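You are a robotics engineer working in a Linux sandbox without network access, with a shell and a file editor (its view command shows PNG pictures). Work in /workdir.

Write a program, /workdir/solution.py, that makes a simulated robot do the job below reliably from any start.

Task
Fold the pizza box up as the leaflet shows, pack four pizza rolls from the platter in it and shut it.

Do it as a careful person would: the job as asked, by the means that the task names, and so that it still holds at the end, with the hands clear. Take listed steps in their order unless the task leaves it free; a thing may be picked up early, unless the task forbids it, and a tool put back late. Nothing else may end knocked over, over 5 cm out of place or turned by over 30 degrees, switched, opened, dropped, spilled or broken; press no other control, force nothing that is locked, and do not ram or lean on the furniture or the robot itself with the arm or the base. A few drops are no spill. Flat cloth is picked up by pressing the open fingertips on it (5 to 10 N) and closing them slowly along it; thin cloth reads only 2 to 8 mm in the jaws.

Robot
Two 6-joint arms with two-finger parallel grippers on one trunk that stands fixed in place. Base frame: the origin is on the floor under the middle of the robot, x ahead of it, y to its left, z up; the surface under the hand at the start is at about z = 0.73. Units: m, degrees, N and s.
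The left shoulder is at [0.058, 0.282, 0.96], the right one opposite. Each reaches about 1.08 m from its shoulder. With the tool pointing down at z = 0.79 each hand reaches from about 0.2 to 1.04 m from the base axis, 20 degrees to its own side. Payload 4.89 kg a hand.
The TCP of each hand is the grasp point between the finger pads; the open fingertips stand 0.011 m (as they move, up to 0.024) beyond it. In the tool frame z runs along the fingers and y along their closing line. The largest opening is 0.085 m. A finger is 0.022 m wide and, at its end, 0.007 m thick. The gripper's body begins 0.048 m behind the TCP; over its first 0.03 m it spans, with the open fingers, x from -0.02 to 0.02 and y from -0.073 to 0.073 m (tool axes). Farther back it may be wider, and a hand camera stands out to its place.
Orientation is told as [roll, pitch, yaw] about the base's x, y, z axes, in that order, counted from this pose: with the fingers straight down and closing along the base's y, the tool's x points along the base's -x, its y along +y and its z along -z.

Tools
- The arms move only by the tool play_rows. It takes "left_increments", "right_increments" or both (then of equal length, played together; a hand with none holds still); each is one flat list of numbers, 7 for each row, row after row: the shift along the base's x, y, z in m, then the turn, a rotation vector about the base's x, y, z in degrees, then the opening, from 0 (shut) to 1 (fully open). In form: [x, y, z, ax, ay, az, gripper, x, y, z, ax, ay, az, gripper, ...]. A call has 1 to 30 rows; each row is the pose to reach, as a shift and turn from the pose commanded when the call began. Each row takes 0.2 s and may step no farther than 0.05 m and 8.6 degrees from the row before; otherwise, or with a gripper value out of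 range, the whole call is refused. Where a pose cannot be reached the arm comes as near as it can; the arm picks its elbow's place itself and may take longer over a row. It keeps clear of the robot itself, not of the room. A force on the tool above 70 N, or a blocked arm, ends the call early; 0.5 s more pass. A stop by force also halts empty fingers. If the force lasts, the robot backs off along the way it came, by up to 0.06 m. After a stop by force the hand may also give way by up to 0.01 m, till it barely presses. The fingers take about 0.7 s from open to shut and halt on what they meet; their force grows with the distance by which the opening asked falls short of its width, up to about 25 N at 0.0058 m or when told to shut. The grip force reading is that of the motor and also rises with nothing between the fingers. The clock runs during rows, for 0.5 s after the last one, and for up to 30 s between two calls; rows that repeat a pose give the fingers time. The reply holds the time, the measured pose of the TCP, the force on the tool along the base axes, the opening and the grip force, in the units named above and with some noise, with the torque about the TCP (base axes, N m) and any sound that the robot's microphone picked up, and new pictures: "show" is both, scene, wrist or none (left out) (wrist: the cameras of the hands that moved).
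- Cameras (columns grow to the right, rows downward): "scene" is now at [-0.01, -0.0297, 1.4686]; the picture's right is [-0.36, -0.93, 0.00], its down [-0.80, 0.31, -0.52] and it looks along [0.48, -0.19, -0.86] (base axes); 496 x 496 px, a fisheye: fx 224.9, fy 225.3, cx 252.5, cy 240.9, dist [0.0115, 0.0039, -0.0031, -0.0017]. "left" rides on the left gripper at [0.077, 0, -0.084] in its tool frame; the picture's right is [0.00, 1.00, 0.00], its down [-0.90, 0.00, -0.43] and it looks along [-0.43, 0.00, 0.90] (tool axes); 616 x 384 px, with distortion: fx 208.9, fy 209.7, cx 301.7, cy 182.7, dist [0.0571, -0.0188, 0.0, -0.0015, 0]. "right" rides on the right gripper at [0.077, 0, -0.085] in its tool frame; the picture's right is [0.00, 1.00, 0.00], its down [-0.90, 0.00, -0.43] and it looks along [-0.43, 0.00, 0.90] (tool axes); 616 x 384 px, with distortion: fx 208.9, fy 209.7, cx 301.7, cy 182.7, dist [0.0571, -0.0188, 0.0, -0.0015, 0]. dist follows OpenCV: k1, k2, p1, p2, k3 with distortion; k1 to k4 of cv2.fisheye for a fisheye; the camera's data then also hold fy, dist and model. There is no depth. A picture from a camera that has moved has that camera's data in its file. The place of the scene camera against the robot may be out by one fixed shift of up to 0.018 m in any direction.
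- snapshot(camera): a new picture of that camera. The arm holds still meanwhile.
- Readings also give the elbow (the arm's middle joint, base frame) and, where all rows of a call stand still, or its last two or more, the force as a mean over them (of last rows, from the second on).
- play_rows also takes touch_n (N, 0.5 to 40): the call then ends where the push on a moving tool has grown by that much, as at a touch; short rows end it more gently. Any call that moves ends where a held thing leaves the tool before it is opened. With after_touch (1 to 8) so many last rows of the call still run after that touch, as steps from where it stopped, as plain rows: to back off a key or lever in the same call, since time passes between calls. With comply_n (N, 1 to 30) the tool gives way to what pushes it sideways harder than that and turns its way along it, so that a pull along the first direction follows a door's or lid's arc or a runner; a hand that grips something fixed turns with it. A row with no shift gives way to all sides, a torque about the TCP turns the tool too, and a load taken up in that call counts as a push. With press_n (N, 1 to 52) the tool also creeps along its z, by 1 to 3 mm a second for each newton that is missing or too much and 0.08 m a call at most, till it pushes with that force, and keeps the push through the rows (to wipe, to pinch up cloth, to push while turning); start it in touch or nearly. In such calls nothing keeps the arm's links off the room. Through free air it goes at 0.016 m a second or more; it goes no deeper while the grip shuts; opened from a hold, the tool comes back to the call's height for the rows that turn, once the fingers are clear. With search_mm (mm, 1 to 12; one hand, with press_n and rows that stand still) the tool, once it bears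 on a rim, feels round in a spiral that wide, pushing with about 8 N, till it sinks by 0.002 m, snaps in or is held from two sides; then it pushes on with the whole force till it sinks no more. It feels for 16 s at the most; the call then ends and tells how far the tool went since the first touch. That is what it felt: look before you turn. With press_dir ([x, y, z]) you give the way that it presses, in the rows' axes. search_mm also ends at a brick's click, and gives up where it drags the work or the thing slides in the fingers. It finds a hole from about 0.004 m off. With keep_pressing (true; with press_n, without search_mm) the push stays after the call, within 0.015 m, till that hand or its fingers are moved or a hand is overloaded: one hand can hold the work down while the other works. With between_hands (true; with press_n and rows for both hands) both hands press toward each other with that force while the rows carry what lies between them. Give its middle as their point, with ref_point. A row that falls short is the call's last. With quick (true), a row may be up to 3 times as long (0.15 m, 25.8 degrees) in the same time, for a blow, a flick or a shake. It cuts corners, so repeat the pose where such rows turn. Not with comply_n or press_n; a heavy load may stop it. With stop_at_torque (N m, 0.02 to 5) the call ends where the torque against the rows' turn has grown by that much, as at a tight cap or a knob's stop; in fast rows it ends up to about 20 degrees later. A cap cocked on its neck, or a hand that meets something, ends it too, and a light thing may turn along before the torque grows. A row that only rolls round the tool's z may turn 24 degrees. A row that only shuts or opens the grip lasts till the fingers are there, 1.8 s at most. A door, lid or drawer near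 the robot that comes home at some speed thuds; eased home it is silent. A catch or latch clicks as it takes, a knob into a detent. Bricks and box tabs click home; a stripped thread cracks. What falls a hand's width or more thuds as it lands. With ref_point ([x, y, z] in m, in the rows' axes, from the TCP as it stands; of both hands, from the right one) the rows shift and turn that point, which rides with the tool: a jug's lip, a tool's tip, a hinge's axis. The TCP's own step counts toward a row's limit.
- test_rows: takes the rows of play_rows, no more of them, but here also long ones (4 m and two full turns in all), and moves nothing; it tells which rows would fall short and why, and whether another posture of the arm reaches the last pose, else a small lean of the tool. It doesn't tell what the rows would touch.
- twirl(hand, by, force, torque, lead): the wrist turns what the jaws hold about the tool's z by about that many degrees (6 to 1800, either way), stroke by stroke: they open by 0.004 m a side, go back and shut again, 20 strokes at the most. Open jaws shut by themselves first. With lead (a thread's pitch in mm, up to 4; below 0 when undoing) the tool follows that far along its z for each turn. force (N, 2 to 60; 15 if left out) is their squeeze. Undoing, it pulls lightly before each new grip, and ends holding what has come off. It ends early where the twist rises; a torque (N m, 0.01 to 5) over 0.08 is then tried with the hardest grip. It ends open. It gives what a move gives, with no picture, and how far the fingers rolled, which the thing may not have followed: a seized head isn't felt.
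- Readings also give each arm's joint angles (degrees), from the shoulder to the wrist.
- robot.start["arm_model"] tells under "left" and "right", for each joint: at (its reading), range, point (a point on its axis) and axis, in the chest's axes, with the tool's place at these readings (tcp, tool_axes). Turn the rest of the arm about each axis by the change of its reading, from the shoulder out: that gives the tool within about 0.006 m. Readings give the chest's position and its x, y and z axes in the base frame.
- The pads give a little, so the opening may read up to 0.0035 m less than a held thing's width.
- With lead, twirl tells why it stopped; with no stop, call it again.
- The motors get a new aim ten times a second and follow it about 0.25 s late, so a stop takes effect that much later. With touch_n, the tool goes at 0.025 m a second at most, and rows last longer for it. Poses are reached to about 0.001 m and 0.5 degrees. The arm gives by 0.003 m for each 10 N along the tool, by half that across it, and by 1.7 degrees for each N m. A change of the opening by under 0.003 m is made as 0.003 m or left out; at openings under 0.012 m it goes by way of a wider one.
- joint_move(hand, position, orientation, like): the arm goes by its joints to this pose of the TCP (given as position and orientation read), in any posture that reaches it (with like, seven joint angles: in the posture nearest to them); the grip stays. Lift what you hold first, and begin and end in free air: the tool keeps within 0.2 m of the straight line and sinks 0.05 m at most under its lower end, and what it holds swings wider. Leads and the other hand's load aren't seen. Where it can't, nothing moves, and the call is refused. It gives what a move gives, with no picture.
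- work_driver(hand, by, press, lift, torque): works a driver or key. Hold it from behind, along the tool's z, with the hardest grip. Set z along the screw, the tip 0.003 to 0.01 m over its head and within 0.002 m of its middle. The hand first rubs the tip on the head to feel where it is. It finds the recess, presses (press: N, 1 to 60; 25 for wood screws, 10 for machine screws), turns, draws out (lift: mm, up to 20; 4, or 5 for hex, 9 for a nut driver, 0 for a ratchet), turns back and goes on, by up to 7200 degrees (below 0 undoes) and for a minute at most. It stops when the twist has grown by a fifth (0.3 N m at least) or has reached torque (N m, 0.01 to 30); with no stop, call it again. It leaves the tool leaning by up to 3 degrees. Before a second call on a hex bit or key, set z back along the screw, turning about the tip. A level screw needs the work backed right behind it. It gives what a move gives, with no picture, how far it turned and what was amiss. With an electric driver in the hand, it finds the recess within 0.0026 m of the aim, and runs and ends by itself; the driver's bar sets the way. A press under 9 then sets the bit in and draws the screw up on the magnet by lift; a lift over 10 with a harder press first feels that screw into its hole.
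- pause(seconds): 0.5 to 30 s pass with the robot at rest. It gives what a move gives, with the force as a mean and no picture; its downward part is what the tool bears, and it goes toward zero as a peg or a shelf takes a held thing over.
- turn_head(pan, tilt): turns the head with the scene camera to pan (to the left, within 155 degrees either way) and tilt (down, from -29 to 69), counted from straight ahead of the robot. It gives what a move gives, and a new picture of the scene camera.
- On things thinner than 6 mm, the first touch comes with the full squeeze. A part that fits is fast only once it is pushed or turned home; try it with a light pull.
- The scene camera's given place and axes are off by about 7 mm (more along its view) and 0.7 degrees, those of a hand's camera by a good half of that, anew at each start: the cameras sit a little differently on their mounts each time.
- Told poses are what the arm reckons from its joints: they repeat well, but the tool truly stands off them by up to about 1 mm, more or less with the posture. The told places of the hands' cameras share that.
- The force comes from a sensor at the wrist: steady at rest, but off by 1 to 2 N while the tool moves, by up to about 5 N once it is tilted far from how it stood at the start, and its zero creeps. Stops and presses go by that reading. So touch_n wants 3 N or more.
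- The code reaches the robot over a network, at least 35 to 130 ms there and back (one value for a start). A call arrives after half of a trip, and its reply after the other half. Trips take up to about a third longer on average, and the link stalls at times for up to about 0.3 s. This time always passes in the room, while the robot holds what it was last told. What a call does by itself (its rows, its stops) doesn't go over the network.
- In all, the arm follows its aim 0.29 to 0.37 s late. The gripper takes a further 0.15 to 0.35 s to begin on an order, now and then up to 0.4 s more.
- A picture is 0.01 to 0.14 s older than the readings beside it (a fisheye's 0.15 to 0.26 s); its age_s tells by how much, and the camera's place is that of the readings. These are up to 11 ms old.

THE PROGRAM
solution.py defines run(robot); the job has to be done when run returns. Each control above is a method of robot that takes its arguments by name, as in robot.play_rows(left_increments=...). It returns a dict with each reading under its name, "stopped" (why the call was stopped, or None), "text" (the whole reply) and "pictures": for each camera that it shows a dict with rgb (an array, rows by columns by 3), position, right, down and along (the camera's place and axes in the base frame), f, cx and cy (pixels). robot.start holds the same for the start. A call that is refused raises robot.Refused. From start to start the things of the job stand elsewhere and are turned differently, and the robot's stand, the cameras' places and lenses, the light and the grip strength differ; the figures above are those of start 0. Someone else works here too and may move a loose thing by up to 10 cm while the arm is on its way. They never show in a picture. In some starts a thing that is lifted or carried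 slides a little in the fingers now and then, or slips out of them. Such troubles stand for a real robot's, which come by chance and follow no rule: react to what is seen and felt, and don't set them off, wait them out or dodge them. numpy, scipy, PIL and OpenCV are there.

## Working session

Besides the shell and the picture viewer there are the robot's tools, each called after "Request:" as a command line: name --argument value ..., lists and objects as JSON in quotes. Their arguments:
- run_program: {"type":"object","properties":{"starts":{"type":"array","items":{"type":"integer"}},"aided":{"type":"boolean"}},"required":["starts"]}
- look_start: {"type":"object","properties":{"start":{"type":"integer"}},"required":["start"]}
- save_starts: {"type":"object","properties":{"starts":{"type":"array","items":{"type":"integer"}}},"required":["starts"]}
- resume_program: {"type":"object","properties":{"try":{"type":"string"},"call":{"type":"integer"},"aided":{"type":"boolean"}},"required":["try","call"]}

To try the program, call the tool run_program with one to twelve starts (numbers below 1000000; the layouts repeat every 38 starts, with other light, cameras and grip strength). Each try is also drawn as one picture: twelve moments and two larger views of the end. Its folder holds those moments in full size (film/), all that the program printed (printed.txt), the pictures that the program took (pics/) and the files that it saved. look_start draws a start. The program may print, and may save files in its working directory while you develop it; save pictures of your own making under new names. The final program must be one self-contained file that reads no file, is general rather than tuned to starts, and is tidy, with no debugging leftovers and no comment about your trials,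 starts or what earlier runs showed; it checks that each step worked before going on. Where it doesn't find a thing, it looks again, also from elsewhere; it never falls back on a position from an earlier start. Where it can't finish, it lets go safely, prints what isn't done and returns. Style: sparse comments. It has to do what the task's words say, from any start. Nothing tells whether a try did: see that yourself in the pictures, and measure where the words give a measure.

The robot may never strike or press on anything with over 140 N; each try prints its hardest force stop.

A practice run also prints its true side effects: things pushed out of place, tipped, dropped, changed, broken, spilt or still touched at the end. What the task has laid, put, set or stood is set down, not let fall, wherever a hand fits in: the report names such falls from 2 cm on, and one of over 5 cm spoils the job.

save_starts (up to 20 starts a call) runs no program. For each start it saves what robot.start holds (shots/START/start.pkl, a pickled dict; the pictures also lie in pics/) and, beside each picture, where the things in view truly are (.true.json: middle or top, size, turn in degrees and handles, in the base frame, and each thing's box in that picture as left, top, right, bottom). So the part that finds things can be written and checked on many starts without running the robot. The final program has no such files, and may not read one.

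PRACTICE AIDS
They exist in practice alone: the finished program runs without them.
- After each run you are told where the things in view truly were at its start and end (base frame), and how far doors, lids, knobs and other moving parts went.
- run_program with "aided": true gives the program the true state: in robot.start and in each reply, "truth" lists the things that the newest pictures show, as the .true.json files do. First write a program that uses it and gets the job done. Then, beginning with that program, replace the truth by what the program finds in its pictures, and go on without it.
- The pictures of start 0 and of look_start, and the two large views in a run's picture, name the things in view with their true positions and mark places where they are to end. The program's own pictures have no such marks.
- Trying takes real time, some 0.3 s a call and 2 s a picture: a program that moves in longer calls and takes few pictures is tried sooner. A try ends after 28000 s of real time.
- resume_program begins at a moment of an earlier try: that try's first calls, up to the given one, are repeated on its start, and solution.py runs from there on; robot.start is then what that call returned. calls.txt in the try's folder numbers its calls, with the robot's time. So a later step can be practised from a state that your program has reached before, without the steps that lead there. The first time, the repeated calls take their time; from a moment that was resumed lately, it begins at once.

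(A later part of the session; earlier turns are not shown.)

```bash
cd /workdir && cat src/e_bench.py src/g_fold.py
```

```text
# ---------------------------------------------------------------- working on the box

HOVER, ABOVE_LID, ABOVE_LEAFLET = 0.12, 0.27, 0.31
FINGER_HALF = 0.011
HOLD_FORCE, SIDE_STIFFNESS = 40, 2400
END = {LEFT: -1, RIGHT: 1}
OTHER = {LEFT: RIGHT, RIGHT: LEFT}


def fingertip(box, point, axes, gap, pad=0 * X, edge=0 * X):
    """The pose that puts the fingertips at a box-frame point; pad picks a finger and edge a corner, by direction."""
    spot = [FINGER_HALF * np.sign(axes[:, 0] @ edge), gap / 2 * np.sign(axes[:, 1] @ pad), finger_length(gap)]
    return Pose(place(box.pose, point - axes @ spot), turn(Z, box.pose[2]) @ axes, gap)


class Crease:
    """Poses of a hand whose jaws close across a crease that lies on the table."""

    def __init__(self, box, camera, outward, point):
        self.box, self.camera, self.outward, self.origin = box, camera, outward, np.array([*point, 0.0])

    def pose(self, lean, out, up, gap=0.05, pad=1):
        axes = tool(self.camera, self.outward[:2], lean)
        return fingertip(self.box, self.origin + out * self.outward + up * Z, axes, gap, pad * self.outward)

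    def abreast(self, y):
        """The same crease, worked on as near to this y as it runs."""
        return Crease(self.box, self.camera, self.outward, (self.origin[0], y if self.outward[0] else self.origin[1]))

    def behind(self, angle, radius, lean):
        """The tip of the outer pad against the outer face of a panel that stands at this angle."""
        half = CARD / 2
        return self.pose(lean, radius * cos(angle) + half * sin(angle), half + radius * sin(angle) - half * cos(angle))


class Bench:
    """The hands, the cameras and what is known of the box."""

    def __init__(self, robot):
        self.robot, self.hands = robot, Hands(robot)
        self.cameras = {name: Camera(name) for name in ('scene', *HANDS)}
        self.box = self.ground = self.holder = None
        self.unsure, self.tolerance, self.attempt = set(), 5.0, 0

    def view(self, name):
        return View(self.cameras[name], self.robot.snapshot(camera=name)['pictures'][name])

    def look(self, views=None, leeway=0.04):
        """Find the box afresh, and the panels that are being worked on; returns how far it has moved."""
        box = track(views or [self.view(hand) for hand in HANDS], self.box, self.unsure, self.tolerance, self.ground)
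        if box is None:
            raise Setback('the box is not seen clearly')
        moved, self.box = box.distance(self.box.pose), box
        if moved > leeway:
            raise Setback('the box has moved')
        return moved

    def look_again(self):
        """Find the box from high above, from other places if need be."""
        for middle, apart, height in ((0.05, 0.13, ABOVE_LID), (0.0, 0.12, 0.19), (0.03, 0.2, ABOVE_LEAFLET)):
            height = max(height, self.clearance())
            goals = {hand: self.lookout(hand, middle + END[hand] * apart, height).opened(0.015) for hand in HANDS}
            with contextlib.suppress(Setback):
                self.hands.travel({hand: self.hands.within_reach(hand, goals[hand]) for hand in HANDS}, height)
                return self.look(leeway=np.inf)
        raise Setback('the box is not found')

    def angle(self, name):
        return self.box.angles[name]

    def expect(self, angles):
        self.box = self.box.changed(angles)
        self.unsure |= set(angles) - {'top', 'inner', 'lid'}

    def lookout(self, hand, y=None, height=HOVER):
        """A pose over the hand's own end of the box, from which its camera sees along the box."""
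        y = END[hand] * 0.11 if y is None else y
        return fingertip(self.box, (0, y, height), tool(CAMERA_SIDE[hand], (0, END[hand]), 10), 0.05)

    def clearance(self):
        """A height at which the fingertips pass over all of the box."""
        return max(HOVER, 0.03 + self.box.corners()[:, 2].max())

    def travel(self, goals):
        self.hands.travel(goals, self.clearance())

    def hold(self, hand, y, worker_y=None, worker=True):
        """Press the box on the table with one hand, which keeps pressing while the other works."""
        if self.holder == (hand, y):
            return
        self.let_go()

        def pose(height):
            return fingertip(self.box, (0, y, height), tool(CAMERA_SIDE[hand], (0, END[hand]), 20), 0.04)

        worker_y = y - END[hand] * 0.17 if worker_y is None else worker_y
        for _ in range(3):
            aside = {OTHER[hand]: self.lookout(OTHER[hand], worker_y, self.clearance())} if worker else {}
            self.travel({hand: pose(0.09), **aside})
            if self.look() < 0.01:
                break
        self.hands.move({hand: [pose(0.06), pose(0.0115)]}, STEADY)
        self.holder = hand, y
        if y > HALF_Y:
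            # the creased back wall tips the base up a little while the lid is held flat
            self.box = self.box.changed({'back': 0, 'lid': 0})
            self.expect({'base': 5})
        self.press(0 * X)
        if self.hands.force(hand)[2] < 0.5 * HOLD_FORCE or worker and self.look() > 0.012:
            raise Setback('the box is not held down')

    def press(self, shift):
        hand = self.holder[0]
        self.hands.move({hand: [self.hands.aim[hand].shifted(shift)]}, rest=2,
                        press_n=HOLD_FORCE, press_dir=[0, 0, -1], keep_pressing=True)

    def brace(self, outward):
        """Load the holding hand against a push that is to come, which the table alone would not bear."""
        excess = (self.hands.force(self.holder[0]) + 6.5 * outward) * [1, 1, 0]
        self.press(np.clip(excess / SIDE_STIFFNESS, -0.007, 0.007))

    def let_go(self):
        if self.holder:
            hand, self.holder = self.holder[0], None
            self.hands.sync(hand)
            self.hands.move({hand: [self.hands.aim[hand].shifted(0.04 * Z)]}, STEADY, rest=1)
            self.hands.sync(hand)
            if self.angle('base'):
                self.box = self.box.changed({'base': 0, 'back': 5})
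                self.unsure.discard('base')

    def prise(self, hand, crease, length, push=13.5, top=50, follow=0.5, ease=0.0):
        """Lift a flat panel: press a pad against its cut edge, swing it up and let it spring back."""
        hands, beside = self.hands, length + 0.007
        outward = turn(Z, self.box.pose[2]) @ crease.outward
        self.travel({hand: crease.pose(4, beside, 0.065)})
        self.brace(outward)
        hands.move({hand: [crease.pose(4, beside, 0.007)]}, STEADY, rest=1)
        idle = hands.force(hand)
        probe = crease.pose(4, beside, -0.0025)
        hands.move({hand: [probe]}, SLOW, rest=1)
        floor = 0.0
        if hands.force(hand)[2] - idle[2] > 2:
            floor = hands.measured(hand).position[2] - probe.position[2] - 0.0021
        if floor > 0.0025:
            raise Setback('a finger landed on the card instead of beside it')
        radius, low = length - 0.006, floor - 0.0012
        hands.move({hand: [crease.pose(4, beside, low), crease.pose(4, radius, low)]}, 0.003, rest=1)
        felt = (hands.force(hand) - idle) @ outward
        if felt < 3:
            raise Setback('the finger missed the edge of the card')
        radius -= np.clip((push + self.attempt - felt) / 1700, -0.002, 0.005)
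        angles = np.arange(0, top + 1, 5)
        swing = [crease.pose(4 + follow * a, r * cos(a), np.interp(a, [0, 15], [low, floor]) + (r + 0.002) * sin(a))
                 for a, r in zip(angles, radius + np.interp(angles, [10, 30], [0, ease]))]
        hands.move({hand: swing[:1] * 2 + swing}, STEADY, rest=1)
        lifted = (hands.force(hand) - idle) @ outward > 3
        hands.move({hand: [crease.pose(4 + follow * top, length + 0.008, 0.75 * length * sin(top) + 0.006)]}, STEADY)
        if not lifted:
            raise Setback('the card slipped off the finger')

    def bend(self, hand, crease, length, start, end, dwell, least_lean=5):
        """Get the outer finger under a raised panel, carry it round and keep it there while the crease sets."""
        angles = np.linspace(max(20, start - 15), end, 14)
        leans = np.clip(90 - angles, least_lean, 33)
        out, up = length * cos(start) + 0.007, np.clip(length * sin(start) - 0.012, 0.0055, 0.028)
        if self.hands.aim[hand].tip()[2] > TABLE + 0.09:
            self.travel({hand: crease.pose(leans[0], out, 0.07)})
        path = [crease.pose(leans[0], out, up)] + [crease.behind(a, length - 0.014, k) for a, k in zip(angles, leans)]
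        self.hands.move({hand: path}, STEADY, rest=1)
        self.hands.wait(dwell)

    def fold(self, hand, name, crease, length, end, dwell, also=()):
        """Fold a panel well past its place, so that it stays up when it springs back."""
        start = self.angle(name)
        self.unsure.add(name)
        if start < 9:
            # nearly in line with the holding hand, or the push would turn the box
            self.prise(hand, crease.abreast(self.holder[1] + 0.035), length)
            start = 13
        self.expect({name: 0.55 * end, **dict(also)})
        self.bend(hand, crease, length, start, end, dwell)
        out = length * cos(0.42 * end) + 0.006
        back = [crease.behind(a, length - 0.014, 5) for a in np.linspace(end, 0.5 * end, 5)]
        self.hands.move({hand: back + [crease.pose(5, out, 0.036), crease.pose(5, out, 0.08)]}, 0.03)
        self.inspect(hand, crease.origin[1] + 0.03)

    def inspect(self, hand, y):
        self.travel({hand: self.lookout(hand, y)})
        self.look()

    def withdraw(self):
        """Open both hands and take them clear above the box, the one that holds it last."""
        hands = self.hands
        for hand in sorted(HANDS, key=lambda hand: bool(self.holder) and hand == self.holder[0]):
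            with contextlib.suppress(Setback):
                if self.holder and hand == self.holder[0]:
                    self.let_go()
                hands.sync(hand)
                if hands.aim[hand].gap < 0.06:
                    hands.grip(hand, min(OPEN, max(0.04, hands.measured(hand).gap + 0.012)))
                if hands.aim[hand].tip()[2] < TABLE + ABOVE_LID:
                    hands.back_off(hand, 0.08)


# ---------------------------------------------------------------- folding

def raise_side(bench, sx):
    name = 'side', sx
    bench.hold(LEFT, -0.035)
    ears = {('ear', sx, sy): -12 for sy in (-1, 1)}
    bench.fold(RIGHT, name, Crease(bench.box, 90, sx * X, (sx * HALF_X, 0.045)), WALL, 160, 7, ears)
    if bench.angle(name) < 72:
        raise Setback('a side does not stay up')


def fold_ear(bench, sx, sy):
    """Sweep the ear round with the inner finger, then squeeze it against its side."""
    hand, name = LEFT if sy < 0 else RIGHT, ('ear', sx, sy)
    bench.hold(OTHER[hand], -sy * 0.035)
    hands, box = bench.hands, bench.box

    def pose(inward, along, gap=0.07, height=0.022):
        axes = turn(Y, sx * np.interp(inward, [-0.03, 0.02], [-9, 0])) @ tool(CAMERA_SIDE[hand], (0, sy), 5)
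        return fingertip(box, (sx * (HALF_X - inward), sy * (EAR_Y - along), height), axes, gap, -sx * X, -sy * Y)

    radius, squeezed = 0.04, 152
    sweep_in = [pose(radius * sin(a) - 0.004 - FINGER_HALF * cos(a), -radius * cos(a) - 0.0015 * sin(a))
                for a in range(0, 91, 15)] + [pose(radius * sin(a), -radius * cos(a) - 0.0015) for a in (105, 120, 130)]
    inward = 0.036 * np.tan(np.radians(180 - squeezed)) + 0.0015 / cos(180 - squeezed)
    bench.travel({hand: pose(-0.034, -0.03, height=0.075)})
    hands.move({hand: [pose(-0.034, -0.03)] + sweep_in}, STEADY)
    bench.expect({name: 87})
    hands.move({hand: [pose(inward + 0.004, 0.033, 0.05), pose(inward, 0.036, inward + 0.0025)]}, STEADY, rest=4)
    hands.wait(4)
    hands.move({hand: [pose(inward, -0.012, inward + 0.0025)]}, STEADY)
    hands.move({hand: [pose(inward, -0.012, 0.05, 0.07)]})
    bench.inspect(hand, sy * 0.075)
    if bench.angle(name) < 72:
        raise Setback('an ear does not stay in')


def raise_front(bench):
    """Bend the inner wall up, take it by its faces and draw the front wall upright with it."""
    bench.hold(RIGHT, 0.035)
    if bench.angle('front') > 25:
        return
    hands, length = bench.hands, 0.055
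    upper = Crease(bench.box, 0, -Y, (0, -0.1445))
    start = bench.angle('top') + bench.angle('inner') + bench.angle('front')
    bench.unsure.add('front')
    if start < 9:
        # a light push makes the lower of the two creases give, which the tabs need to reach their slots
        bench.prise(LEFT, upper, length, push=12.5, top=60, follow=0.25, ease=0.0025)
        start = 15
    bench.expect({'front': 0, 'top': 83, 'inner': 6})
    bench.bend(LEFT, upper, length, start, 160, 2, least_lean=15)
    back = [upper.behind(a, 0.04, max(0, 15 * (a - 90) / 70)) for a in np.linspace(160, 70, 8)]
    hands.move({LEFT: back + [upper.pose(0, 0, 0.035, 0.03, 0), upper.pose(0, 0, 0.035, 0, 0)]}, STEADY, rest=5)
    if hands.measured(LEFT).gap < 0.0015:
        raise Setback('the inner wall is not between the fingers')
    lower = Crease(bench.box, 0, -Y, (0, -HALF_Y))

    def carry(angle, gap=0.0):
        lean = -min(15, angle / 3)
        return lower.pose(lean, 0.053 * cos(angle) + 0.0335 * sin(lean),
                          0.0015 + 0.053 * sin(angle) + 0.0335 * cos(lean), gap, 0)

    bench.expect({'front': 47, 'top': 46, 'inner': 4})
    hands.move({LEFT: [carry(a) for a in range(5, 91, 5)]}, STEADY, rest=1)
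    hands.wait(2)
    hands.move({LEFT: [carry(a) for a in (82, 74, 67, 60)] + [carry(60, OPEN)] * 4}, STEADY, rest=1)
    hands.move({LEFT: [carry(60, OPEN).shifted(0.06 * Z)]}, 0.03, rest=1)
    bench.look()
    if bench.angle('front') < 25:
        raise Setback('the front wall does not stay up')


def roll_over(bench):
    """Roll the inner wall down over the ears and squeeze it until its tabs click into the slots."""
    bench.hold(RIGHT, 0.035)
    if bench.box.latched():
        return
    bench.expect({'front': 50})
    hands, wall = bench.hands, Crease(bench.box, 0, -Y, (0, -HALF_Y))

    def arc(angle, back=0.0):
        """The outer fingertip behind the front wall and the inner one on the inner wall."""
        low = np.interp(angle, [40, 90, 120, 150], [0.04, 0.033, 0.022, 0.0075])
        radius = np.interp(angle, [100, 150], [0.038, 0.051])
        across, rise = 0.0045 + radius * sin(angle), 0.053 + radius * cos(angle) - low
        return wall.pose(np.degrees(np.arctan2(rise, across)), 0.0025 + back, low, np.hypot(across, rise))

    def squeeze(height, gap, lean=0):
        return wall.pose(lean, max(gap, 0.0098) / -2 + 0.0015, height, gap, 0)

    hands.travel({LEFT: arc(40, 0.085).shifted(0.04 * Z)}, 0.14)
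    hands.move({LEFT: [arc(40, 0.085)] + [arc(a) for a in range(40, 151, 5)]}, STEADY, rest=2)
    for height, gap, lean in ((0.0085, 0.025, 0), (0.0095, 0.019, 0), (0.01, 0.014, 2)):
        hands.move({LEFT: [squeeze(height, gap, lean)]}, STEADY, rest=3)
    for height, lean in ((0.0105, 4), (0.012, 8), (0.014, 11)):
        hands.move({LEFT: [squeeze(height, 0, lean)]}, STEADY, rest=4)
        if hands.measured(LEFT).gap < 0.0105 + 0.036 * sin(lean):
            break
    hands.move({LEFT: [squeeze(0.0095, 0)]}, STEADY, rest=3)
    thickness = hands.measured(LEFT).gap
    hands.grip(LEFT, 0.05)
    hands.move({LEFT: [wall.pose(0, 0, HOVER, 0.05, 0)]}, 0.03, rest=1)
    if thickness < 0.013:
        bench.box = bench.box.changed(LATCHED)
    bench.look()
    if not bench.box.latched():
        raise Setback('the tabs are not in their slots')


LID_REACH = WALL + LID_LENGTH


def raise_back(bench):
    """Take the lid by its flap, stand the back wall up, and lay the lid down again for its own creases."""
    bench.hold(LEFT, 0.18)
    hands, box = bench.hands, bench.box
    crease = Crease(box, 0, Y, (0, LID_END))
    start = bench.angle('flap')
    bench.unsure.add('flap')
    if start < 9:
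        bench.prise(RIGHT, crease, FLAP)
        start = 13
    bench.expect({'flap': 50})
    bench.bend(RIGHT, crease, FLAP, start, 100, 0.5)

    def carry(angle, gap=0.0):
        lean = angle / 5
        hinge = np.array([0, HALF_Y + LID_REACH * cos(angle), CARD / 2 + LID_REACH * sin(angle)])
        return fingertip(box, hinge + 0.022 * np.array([0, -sin(lean), cos(lean)]), tool(0, (0, -1), lean), gap)

    hands.move({RIGHT: [carry(0, 0.025), carry(0)]}, STEADY, rest=5)
    if hands.measured(RIGHT).gap < 0.0015:
        raise Setback('the flap is not between the fingers')
    bench.expect({'flap': 90})
    bench.hold(LEFT, -0.03, worker=False)
    bench.expect({'back': 4})
    hands.move({RIGHT: [carry(a) for a in range(4, 97, 4)]}, 0.02, rest=2)
    hands.move({RIGHT: [carry(a) for a in range(92, -1, -4)]}, 0.02, rest=2)
    bench.expect({'flap': 86})
    bench.unsure.discard('back')
    bench.hold(LEFT, 0.18, worker=False)
    hands.move({RIGHT: [carry(0, 0.07)] * 4 + [carry(0, 0.07).shifted(0.1 * Z)]}, 0.03, rest=1)
    bench.expect({'flap': 50})
    bench.look()


def crease_flap(bench):
    bench.hold(LEFT, 0.18)
    bench.fold(RIGHT, 'flap', Crease(bench.box, 0, Y, (0, LID_END)), FLAP, 182, 8)
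    if bench.angle('flap') < 80:
        raise Setback('the flap does not stay up')


def crease_wing(bench, sx):
    name = 'wing', sx
    bench.hold(LEFT, 0.18)
    bench.fold(RIGHT, name, Crease(bench.box, 90, sx * X, (sx * LID_X, 0.245)), WING, 120, 4)
    if bench.angle(name) < 40:
        raise Setback('a wing does not stay up')


def raise_lid(bench):
    """Push the lid up and over the base, so that its crease gives and it stays up."""
    bench.hold(LEFT, -0.04, worker_y=0.28)
    hands, wall = bench.hands, Crease(bench.box, 0, Y, (0, HALF_Y))
    start = bench.angle('back') + bench.angle('lid') * LID_LENGTH / LID_REACH

    def under(angle, radius=LID_REACH):
        return wall.pose(35, radius * cos(angle) - 0.015 * sin(35), CARD / 2 + radius * sin(angle) - 0.015 * cos(35), OPEN)

    def rising(angles, radius):
        return [wall.pose(35, radius * cos(a), radius * sin(a), OPEN) for a in angles]

    def closing(angles):
        return [wall.pose(np.interp(a, [60, 85], [58, 35]), -0.152 * cos(a), WALL + 0.0017 + 0.152 * sin(a),
                          np.interp(a, [55, 70], [0.04, OPEN])) for a in angles]

    bench.travel({RIGHT: under(start, 0.24).shifted(0.07 * Z)})
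    hands.move({RIGHT: [under(start, 0.24)] + [under(a) for a in np.arange(start, 61, 4)]}, STEADY)
    bench.expect({'back': 41, 'lid': 18})
    hands.move({RIGHT: rising(range(60, 91, 5), 0.205) + closing(range(85, 49, -5))}, 0.02, rest=1)
    hands.wait(3)
    hands.move({RIGHT: closing(range(55, 91, 5)) + rising(range(85, 44, -5), 0.215)}, 0.03, rest=1)
    hands.move({RIGHT: [wall.pose(35, 0.2, 0.25, OPEN)]}, 0.03, rest=1)
    bench.look()
    if bench.angle('back') + bench.angle('lid') < 35:
        raise Setback('the lid does not stay up')
    bench.let_go()
```

```bash
cd /workdir && cat src/a_model.py src/b_vision.py
```

```text
"""Fold a flat pizza box as its leaflet shows, pack four pizza rolls into it and shut it.

The box frame lies on the table under the middle of the base, with y toward the lid. The left hand
works on the front half of the box and the right hand on the back half; one holds while the other folds.
"""
import contextlib
import itertools
import re

import cv2
import numpy as np
from scipy.spatial.transform import Rotation

LEFT, RIGHT = 'left', 'right'
TABLE = 0.73
CARD = 0.003
HALF_X, HALF_Y = 0.0865, 0.0915
WALL = 0.051
EAR_Y = 0.088
LID_X, LID_LENGTH = 0.082, 0.173
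LID_END = HALF_Y + WALL + LID_LENGTH
WING, FLAP = 0.043, 0.0425
FRONT_END = 0.1995
ROLL_RADIUS, ROLL_FOOT, ROLL_HEIGHT = 0.027, 0.004, 0.022
SHADE, LIT = 1, 2
X, Y, Z = np.eye(3)


class Setback(Exception):
    """A step did not work out, but may be tried again."""


def sin(degrees):
    return np.sin(np.radians(degrees))


def cos(degrees):
    return np.cos(np.radians(degrees))


def wrap(degrees):
    return (degrees + 180) % 360 - 180


def unit(v):
    return v / (np.linalg.norm(v, axis=-1, keepdims=True) + 1e-12)


def turn(axis, degrees):
    return Rotation.from_rotvec(np.multiply.outer(np.radians(degrees), axis)).as_matrix()


def grid(*axes):
    return np.stack(np.meshgrid(*axes, indexing='ij'), -1).reshape(-1, len(axes))


def span(reach, step):
    count = int(round(reach / step))
    return np.arange(-count, count + 1) * step


def place(pose, points):
    """Box-frame points in the base frame, for one pose (x, y, yaw) or an array of them."""
    pose, points = np.asarray(pose, float), np.asarray(points, float)
    x, y, yaw = (pose[..., i].reshape(pose.shape[:-1] + (1,) * (points.ndim - 1)) for i in range(3))
    c, s = cos(yaw), sin(yaw)
    u, v, w = points[..., 0], points[..., 1], points[..., 2]
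    return np.stack(np.broadcast_arrays(x + c * u - s * v, y + s * u + c * v, TABLE + w), -1)


# ---------------------------------------------------------------- the box

class Panel:
    """A convex piece of card, given where it lies in the flat blank."""

    def __init__(self, parent, hinge, outward, outline):
        self.parent = parent
        self.pivot = np.array([*np.multiply(outward, hinge), CARD / 2])
        self.axis = np.cross([*outward, 0.0], Z)
        outline = np.array(outline, np.float32)
        corners = outline[cv2.convexHull(outline, returnPoints=False)[:, 0]].astype(float)
        self.corners = np.c_[corners, np.zeros(len(corners))]
        sides = np.roll(self.corners, -1, 0) - self.corners
        normals = np.cross(unit(sides), Z)
        self.normals = np.vstack([normals, Z, -Z])
        self.offsets = np.r_[(normals * self.corners).sum(1), CARD, 0.0]
        self.beyond = self.corners + sides / 2 + normals * 0.001 + Z * CARD / 2
        self.white = np.ones(len(self.normals), bool)
        counts = (np.linalg.norm(sides, axis=1) / 0.006).astype(int)
        side = np.repeat(np.arange(len(sides)), counts)
        along = np.concatenate([(np.arange(n) + 1.0) / (n + 1) for n in counts])
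        self.rim = self.corners[side] + sides[side] * along[:, None]
        self.rim_normals = normals[side]
        face = self.corners.mean(0) + grid(span(0.1, 0.008), span(0.1, 0.008), [CARD / 2])
        self.face = face[self.holds(face)]

    def holds(self, points):
        return (points @ self.normals.T <= self.offsets).all(1)


def lay_out_blank():
    def band(near, far, near_half, far_half=None):
        return [(s * half, y) for s in (-1, 1) for half, y in ((near_half, near), (far_half or near_half, far))]

    def mirrored(points, sx, sy=1):
        return [(sx * x, sy * y) for x, y in points]

    panels = {
        'base': Panel(None, -HALF_Y, (0, -1), band(-HALF_Y, HALF_Y, HALF_X)),
        'front': Panel('base', HALF_Y, (0, -1), band(-HALF_Y, -0.1427, HALF_X, 0.088)),
        'top': Panel('front', 0.1427, (0, -1), band(-0.1427, -0.1495, 0.084)),
        'inner': Panel('top', 0.1495, (0, -1), band(-0.1495, -FRONT_END, 0.084, 0.081)),
        'back': Panel(None, HALF_Y, (0, 1), band(HALF_Y, HALF_Y + WALL, 0.086)),
        'lid': Panel('back', HALF_Y + WALL, (0, 1), band(HALF_Y + WALL, LID_END, LID_X)),
        'flap': Panel('lid', LID_END, (0, 1), band(LID_END, LID_END + FLAP, 0.077, 0.066)),
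    }
    side = [(HALF_X, -EAR_Y), (HALF_X + WALL, -EAR_Y), (HALF_X + WALL, EAR_Y), (HALF_X, EAR_Y)]
    wing = [(LID_X, 0.147), (0.093, 0.152), (0.106, 0.163), (0.116, 0.177), (0.125, 0.196), (0.125, 0.292),
            (LID_X, 0.309)]
    tab = [(0.03, -FRONT_END), (0.063, -FRONT_END), (0.062, -0.2025), (0.031, -0.2025)]
    for sx in (-1, 1):
        panels['side', sx] = Panel('base', HALF_X, (sx, 0), mirrored(side, sx))
        panels['wing', sx] = Panel('lid', LID_X, (sx, 0), mirrored(wing, sx))
        panels['tab', sx] = Panel('inner', FRONT_END, (0, -1), mirrored(tab, sx))
        for sy, end in ((-1, 0.149), (1, 0.1468)):
            ear = [(0.09, EAR_Y), (0.1357, EAR_Y), (0.1357, end - 0.017), (0.126, end), (0.09, end)]
            panels['ear', sx, sy] = Panel(('side', sx), EAR_Y, (0, sy), mirrored(ear, sx, sy))
    for panel in panels.values():
        panel.white[:-2] = np.any([other.holds(panel.beyond) for other in panels.values()], 0)
    return panels


PANELS = lay_out_blank()
SIDES = [('side', sx) for sx in (-1, 1)]
WINGS = [('wing', sx) for sx in (-1, 1)]
EARS = [('ear', sx, sy) for sx in (-1, 1) for sy in (-1, 1)]
LATCHED = {'front': 90.0, 'top': 80.0, 'inner': 99.0, ('side', -1): 89.8, ('side', 1): 89.8,
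           ('ear', -1, -1): 90.0, ('ear', 1, -1): 90.0}


def carried_by(name):
    """The panel and all that hangs on it."""
    return [name] + [n for child, panel in PANELS.items() if panel.parent == name for n in carried_by(child)]


class Box:
    """Pose (x, y, yaw) and the fold angle of each panel; base and back wall count from the table."""

    def __init__(self, pose, angles=None):
        self.pose = np.array(pose, float)
        self.angles = dict(angles or dict.fromkeys(PANELS, 0.0))

    def changed(self, angles):
        return Box(self.pose, {**self.angles, **angles})

    def latched(self):
        return all(self.angles[name] == angle for name, angle in LATCHED.items())

    def springy(self):
        """The panels that have been bent and that nothing holds."""
        held = LATCHED if self.latched() else ()
        return [name for name, angle in self.angles.items() if angle and name not in held]

    def frames(self):
        """Rotation and shift that take each panel from the flat blank to the base frame."""
        frames, flat = {}, (turn(Z, self.pose[2]), np.array([*self.pose[:2], TABLE]))
        for name, panel in PANELS.items():
            rotation, shift = frames.get(panel.parent, flat)
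            folded = rotation @ turn(panel.axis, self.angles[name])
            frames[name] = folded, shift + (rotation - folded) @ panel.pivot
        return frames

    def point(self, name, point):
        """Box-frame place of a point of the flat blank that rides on a panel."""
        rotation, shift = Box((0, 0, 0), self.angles).frames()[name]
        return np.asarray(point, float) @ rotation.T + shift - Z * TABLE

    def corners(self):
        frames = Box((0, 0, 0), self.angles).frames()
        return np.vstack([PANELS[name].corners @ turned.T + shift for name, (turned, shift) in frames.items()]) - Z * TABLE

    def distance(self, pose):
        """How far the box would have to move to come to another pose."""
        ends = [(0, -0.2, 0), (0, 0.25, 0)]
        return np.linalg.norm(place(pose, ends) - place(self.pose, ends), axis=1).max()


def in_box_frame(box, points):
    return (points - box.pose[:2]) @ turn(Z, box.pose[2])[:2, :2]


def cast(frames, origin, rays):
    """Distance to the card along each ray, and how it looks there: a white face is LIT or in the SHADE."""
    depth, light = np.full(len(rays), np.inf), np.zeros(len(rays), int)
    for name, (rotation, shift) in frames.items():
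        panel = PANELS[name]
        normals = panel.normals @ rotation.T
        slope = normals @ rays.T + 1e-12
        reach = (panel.offsets + normals @ (shift - origin))[:, None] / slope
        entries = np.where(slope < 0, reach, -np.inf)
        entry = entries.max(0)
        hit = (entry > 0) & (entry < depth) & (entry < np.where(slope > 0, reach, np.inf).min(0))
        looks = panel.white * np.where(normals[:, 2] > 0.45, LIT, SHADE)
        depth[hit], light[hit] = entry[hit], looks[entries[:, hit].argmax(0)]
    return depth, light


# ---------------------------------------------------------------- seeing

def is_wood(rgb, level):
    r, g, b = np.moveaxis(rgb, -1, 0)
    return (r > 0.3 * level) & (r - b > 0.23 * r) & (g - b > 0.33 * (r - b)) & (g - b < 0.9 * (r - b))


def is_roll(rgb, level):
    r, g, b = np.moveaxis(rgb, -1, 0)
    return (r > 0.15 * level) & (r - b > 0.5 * r) & (g < (0.59 + 0.17 * r / level) * r)


def is_blue(rgb, level):
    r, g, b = np.moveaxis(rgb, -1, 0)
    return (b > 0.3 * level) & (b - r > 0.17 * b) & (g > r)


class Camera:
    """What has been learnt of a camera: its error of place (m) and turn (degrees), and its colour cast."""

    def __init__(self, name):
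        self.name, self.mount, self.tint = name, np.zeros(6), np.ones(3, np.float32)

    def balance(self, picture, box):
        view = View(self, picture)
        card = place(box.pose, grid(span(0.07, 0.01), np.arange(-0.08, 0.3, 0.01), [CARD]))
        rgb = view.sample(view.project(card)[None], view.rgb)[0]
        rgb = rgb[rgb.min(1) > 0.6 * view.level]
        if len(rgb) > 30:
            self.tint = self.tint * np.median(rgb / rgb.mean(1, keepdims=True), 0)


class View:
    """A picture, prepared for finding white card in it."""

    def __init__(self, camera, picture):
        self.name, self.mount, self.picture = camera.name, camera.mount, picture
        self.rgb = cv2.GaussianBlur(picture['rgb'].astype(np.float32), (0, 0), 0.6) / camera.tint
        high, low = self.rgb.max(2), self.rgb.min(2)
        self.level = level = np.percentile(high, 95)
        dark = (high < 0.24 * level).astype(np.uint8)
        dark = cv2.morphologyEx(dark, cv2.MORPH_OPEN, np.ones((5, 5), np.uint8))
        self.hidden = cv2.dilate(dark, np.ones((7, 7), np.uint8)) > 0
        self.whiteness = np.where(self.hidden, np.nan, low / (high + 0.17 * level)).astype(np.float32)

    def camera(self):
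        axes = np.array([self.picture[k] for k in ('right', 'down', 'along')], float).T
        return np.array(self.picture['position']) + axes @ self.mount[:3], axes @ turn(self.mount[3:], 1.0)

    def project(self, points):
        origin, axes = self.camera()
        x, y, z = np.moveaxis((points - origin) @ axes, -1, 0)
        k = self.picture['dist']
        if self.picture['model'] == 'fisheye':
            radius = np.hypot(x, y) + 1e-12
            angle = np.arctan2(radius, z)
            a = angle * angle
            scale = angle * (1 + a * (k[0] + a * (k[1] + a * (k[2] + a * k[3])))) / radius
            x, y = x * scale, y * scale
        else:
            z = np.maximum(z, 1e-4)
            x, y = x / z, y / z
            r = np.minimum(x * x + y * y, 3.6)
            scale = 1 + r * (k[0] + r * (k[1] + r * k[4]))
            x, y = (x * scale + 2 * k[2] * x * y + k[3] * (r + 2 * x * x),
                    y * scale + 2 * k[3] * x * y + k[2] * (r + 2 * y * y))
        pixels = np.stack([self.picture['cx'] + self.picture['f'] * x, self.picture['cy'] + self.picture['fy'] * y], -1)
        return np.clip(pixels, -1e4, 1e4)

    def sample(self, pixels, image=None):
        """Image values at a 2-d array of pixels; nan outside the picture."""
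        image = self.whiteness if image is None else image
        if not pixels.size:
            return np.zeros(pixels.shape[:-1] + image.shape[2:], np.float32)
        return cv2.remap(image, pixels.astype(np.float32), None, cv2.INTER_LINEAR, borderValue=(np.nan,) * 4)


class Outline:
    """The points of a box at which a view should show a white face ending.

    Offsets from them count in pixels, or in 0.8 mm where the card is so near that this is more.
    """

    def __init__(self, view, box, names=PANELS):
        self.view = view
        frames = box.frames()
        origin, _ = view.camera()
        self.names = list(names)
        local, world, tangents, outward, owner = [], [], [], [], []
        for index, name in enumerate(self.names):
            panel, (rotation, shift) = PANELS[name], frames[name]
            rim = panel.rim + Z * CARD * (((origin - shift) @ rotation)[2] > CARD / 2)
            local.append(rim)
            world.append(rim @ rotation.T + shift)
            tangents.append(np.cross(Z, panel.rim_normals) @ rotation.T)
            outward.append(panel.rim_normals @ rotation.T)
            owner.append(np.full(len(rim), index))
        local, world, tangents, outward, owner = map(np.concatenate, (local, world, tangents, outward, owner))
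        distance = np.linalg.norm(world - origin, axis=1)
        rays = (world - origin) / distance[:, None]
        across = unit(np.cross(rays, tangents))
        across *= np.sign((across * outward).sum(1, keepdims=True))
        grain = np.maximum(1, 0.0008 * view.picture['f'] / distance)[:, None]
        offsets = np.array([-2.2, -0.2, 0.5, 1.5, 6.0])[:, None, None] * grain / view.picture['f']
        depth, light = (a.reshape(5, -1) for a in cast(frames, origin, (rays + offsets * across).reshape(-1, 3)))
        inside, outside = light[:2].min(0), light[2:4].max(0)
        keep = (inside > outside) & (depth[1] > distance - 0.005) & ((outside == 0) | (depth[3] > distance + 0.004))
        self.local, self.owner, self.world = local[keep], owner[keep], world[keep]
        self.across, self.free = across[keep], (outside + light[4])[keep] == 0
        self.certainty = np.where(inside - outside == LIT, 1.0, 0.35)[keep]
        self.pixels = view.project(self.world)
        along = unit(view.project(self.world + tangents[keep] * 1e-4) - self.pixels)
        self.normals = along[:, ::-1] * [1, -1]
        beside = view.project(self.world + self.across * 1e-4) - self.pixels
        self.normals *= np.sign((self.normals * beside).sum(1, keepdims=True)) * grain[keep]

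    def moved(self, frames):
        """How far along their normals the points lie elsewhere with these frames."""
        rotations = np.array([frames[name][0] for name in self.names])[self.owner]
        shifts = np.array([frames[name][1] for name in self.names])[self.owner]
        world = np.einsum('nij,nj->ni', rotations, self.local) + shifts
        return ((self.view.project(world) - self.pixels) * self.normals).sum(1) / ((self.normals ** 2).sum(1) + 1e-9)

    def match(self, reach):
        """Offset to the best step from white within reach; nan where there is none."""
        steps = span(reach + 2.0, 0.5)
        pixels = self.pixels[:, None] + steps[:, None] * self.normals[:, None]
        beside = 1.2 * self.normals[:, None, ::-1] * [1, -1]
        profile = sum(self.view.sample(pixels + s * beside) for s in (-1, 0, 1)) / 3
        self.seen = np.isfinite(profile[:, np.abs(steps) <= 2]).all(1)
        drop = np.nan_to_num(profile[:, :-6] - profile[:, 6:] + profile[:, 1:-5] - profile[:, 5:-1]) / 2
        steps = steps[3:-3]
        before, middle, after = drop[:, :-2], drop[:, 1:-1], drop[:, 2:]
        peaks = (middle >= before) & (middle > after) & (middle > 0.07) & (profile[:, :-8] > 0.42)
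        merit = np.where(peaks, np.minimum(middle, 0.2) * (1 - 0.5 * np.abs(steps[1:-1]) / reach), 0)
        best = (np.arange(len(drop)), merit.argmax(1))
        fine = 0.25 * (before - after)[best] / np.minimum((before - 2 * middle + after)[best], -1e-6)
        return np.where(self.seen & (merit[best] > 0), steps[1:-1][best[1]] + fine, np.nan)


def agreement(views, box, names=PANELS, tolerance=1.2):
    """How many outline points of the named panels are confirmed, and how many are in sight."""
    found = seen = 0
    for view in views:
        outline = Outline(view, box, names)
        confirmed = np.abs(outline.match(tolerance + 1)) < tolerance
        found += confirmed.sum()
        seen += np.maximum(confirmed, outline.seen * outline.certainty).sum()
    return int(found), int(seen)


def fit(views, box, free=(), reaches=(10, 6, 4, 2.5, 2), moves=True, mounts=()):
    """The box with its pose, its free angles and the given camera mounts adjusted to the edges seen."""
    free = list(free)
    start = np.concatenate([box.pose, [box.angles[name] for name in free], *mounts])
    steps = np.array([1e-4, 1e-4, 0.05] + [0.1] * len(free) + ([1e-4] * 3 + [0.03] * 3) * len(mounts))
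    doubt = np.array(([0.01, 0.01, 3.0] if moves else [1e-4, 1e-4, 0.03]) + [6.0] * len(free)
                     + ([0.002] * 3 + [0.2] * 3) * len(mounts))
    start[3 + len(free):] = 0
    values = np.concatenate([start[:3 + len(free)], *mounts])

    def apply(v):
        for i, mount in enumerate(mounts):
            mount[:] = v[3 + len(free) + 6 * i:][:6]
        return Box(v[:3], {**box.angles, **dict(zip(free, v[3:]))})

    for reach in reaches:
        outlines = [Outline(view, apply(values)) for view in views]
        offsets = np.concatenate([outline.match(reach) for outline in outlines])
        columns = []
        for change in np.diag(steps):
            frames = apply(values + change).frames()
            columns.append(np.concatenate([outline.moved(frames) for outline in outlines]))
        good = np.isfinite(offsets)
        slopes, offsets = (np.array(columns).T / steps)[good], offsets[good]
        change = np.zeros(len(values))
        for scale in np.geomspace(reach, max(0.5, reach / 6), 6):
            weights = 0.5 / (1 + ((offsets - slopes @ change) / scale) ** 2) ** 2
            normal = slopes.T @ (slopes * weights[:, None]) + np.diag(doubt ** -2)
            change = np.linalg.solve(normal, slopes.T @ (weights * offsets) + (start - values) / doubt ** 2)
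        values = values + change
    return apply(values)


def sweep(views, box, poses, width):
    """Contrast of the box's silhouette, taken width (m) to either side, at each of many poses."""
    total = np.zeros(len(poses))
    for view in views:
        outline = Outline(view, box)
        chosen = np.flatnonzero(outline.free)
        chosen = chosen[::len(chosen) // 70 + 1]
        rotation = turn(Z, box.pose[2])
        points = (outline.world[chosen] - place(box.pose, [0, 0, 0])) @ rotation
        across = outline.across[chosen] @ rotation * width
        for part in np.array_split(np.arange(len(poses)), len(poses) // 4000 + 1):
            inside, outside = (view.sample(view.project(place(poses[part], points + s * across))) for s in (-1, 1))
            contrast = np.clip(inside - outside, -0.2, 0.2) - 0.05 - 0.5 * np.maximum(0, 0.55 - inside)
            total[part] += np.nansum(contrast, 1)
    return total


def search(views, box, reach, yaw_reach):
    """The best pose for the box within reach (m) and yaw_reach (degrees) of where it is supposed."""
    poses = box.pose + grid(span(reach, 0.02), span(reach, 0.02), span(yaw_reach, 8))
    scores = sweep(views, box, poses, 0.014)
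    results = []
    for _ in range(4):
        pose = poses[scores.argmax()]
        near = pose + grid(span(0.018, 0.006), span(0.018, 0.006), span(8, 2))
        near_scores = sweep(views, Box(pose, box.angles), near, 0.006)
        results.append((near_scores.max(), near[near_scores.argmax()]))
        alike = (np.abs(poses[:, :2] - pose[:2]).max(1) < 0.03) & (np.abs(wrap(poses[:, 2] - pose[2])) < 12)
        scores[alike] = -np.inf
    return Box(max(results, key=lambda result: result[0])[1], box.angles)


def likely_folds(name):
    """The states in which a panel that was worked on may have been left."""
    if name == 'front':
        lying = [(0, top, 4) for top in range(0, 105, 5)] + [(0, 0, inner) for inner in range(0, 105, 5)]
        raised = [(front, top, inner) for front in range(15, 70, 5)
                  for top, inner in ((35, 4), (46, 4), (50, 22), (59, 40), (50, 52))]
        return [LATCHED] + [dict(zip(('front', 'top', 'inner'), angles)) for angles in lying + raised]
    if name == 'back':
        ajar = [(back, lid) for lid in (0, 9, 18, 30, 45) for back in np.arange(0, 92, 2.5)]
        return [{'base': 0, 'back': back, 'lid': lid} for back, lid in ajar + [(90, a) for a in range(51, 91, 3)]]
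    if name == 'base':
        return [{name: angle} for angle in np.arange(0, 16, 1.5)]
    return [{name: angle} for angle in range(-24 if name in EARS else 0, 124 if name == 'flap' else 104, 4)]


def cover(view, box, names, ground):
    """White minus wood where the named panels would be the only card in front of the bare table."""
    frames, origin = box.frames(), view.camera()[0]
    points = np.vstack([PANELS[name].face @ frames[name][0].T + frames[name][1] for name in names])
    normals = np.vstack([np.tile(frames[name][0][:, 2], (len(PANELS[name].face), 1)) for name in names])
    rays, pixels = unit(points - origin), view.project(points)[None]
    alone = np.isinf(cast({name: frame for name, frame in frames.items() if name not in names}, origin, rays)[0])
    bare = ground.bare(origin + rays * (TABLE - origin[2]) / np.minimum(rays[:, 2:], -0.01))
    evidence = 1.0 * (view.sample(pixels)[0] > 0.6) * bare - is_wood(view.sample(pixels, view.rgb)[0], view.level)
    return (evidence * np.abs((rays * normals).sum(1)))[alone].sum()


def scan(views, box, name, ground):
    """The box with the state of one panel that the views bear out best."""
    def merit(angles):
        candidate, names = box.changed(angles), carried_by(name)
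        found, seen = agreement(views, candidate, names, tolerance=2.5)
        change = sum(abs(angle - box.angles[n]) for n, angle in angles.items())
        if name in SIDES + EARS:
            return found - 0.25 * seen - 0.15 * change + sum(cover(view, candidate, names, ground) for view in views)
        return found - 0.4 * seen - 0.05 * change

    return box.changed(max([{}] + likely_folds(name), key=merit))


def track(views, box, unsure, tolerance, ground=None):
    """The box as the views show it, with the unsure panels looked for afresh; None if they do not confirm it."""
    best, best_merit = None, 0
    for reach in (0, 0.12):
        guess = search(views, box, reach, 32) if reach else box
        guess = fit(views, guess, reaches=np.array([6, 2]) + tolerance)
        for name in PANELS:
            if name in unsure:
                guess = scan(views, guess, name, ground)
        guess = fit(views, guess, guess.springy(), reaches=np.array([4, 2, 0.5, 0]) + tolerance)
        found, seen = agreement(views, guess, tolerance=tolerance)
        if found > 30 and found - 0.5 * seen > best_merit:
            best, best_merit = guess, found - 0.5 * seen + 5
        if found > max(30, 0.8 * seen):
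            break
    return best
```

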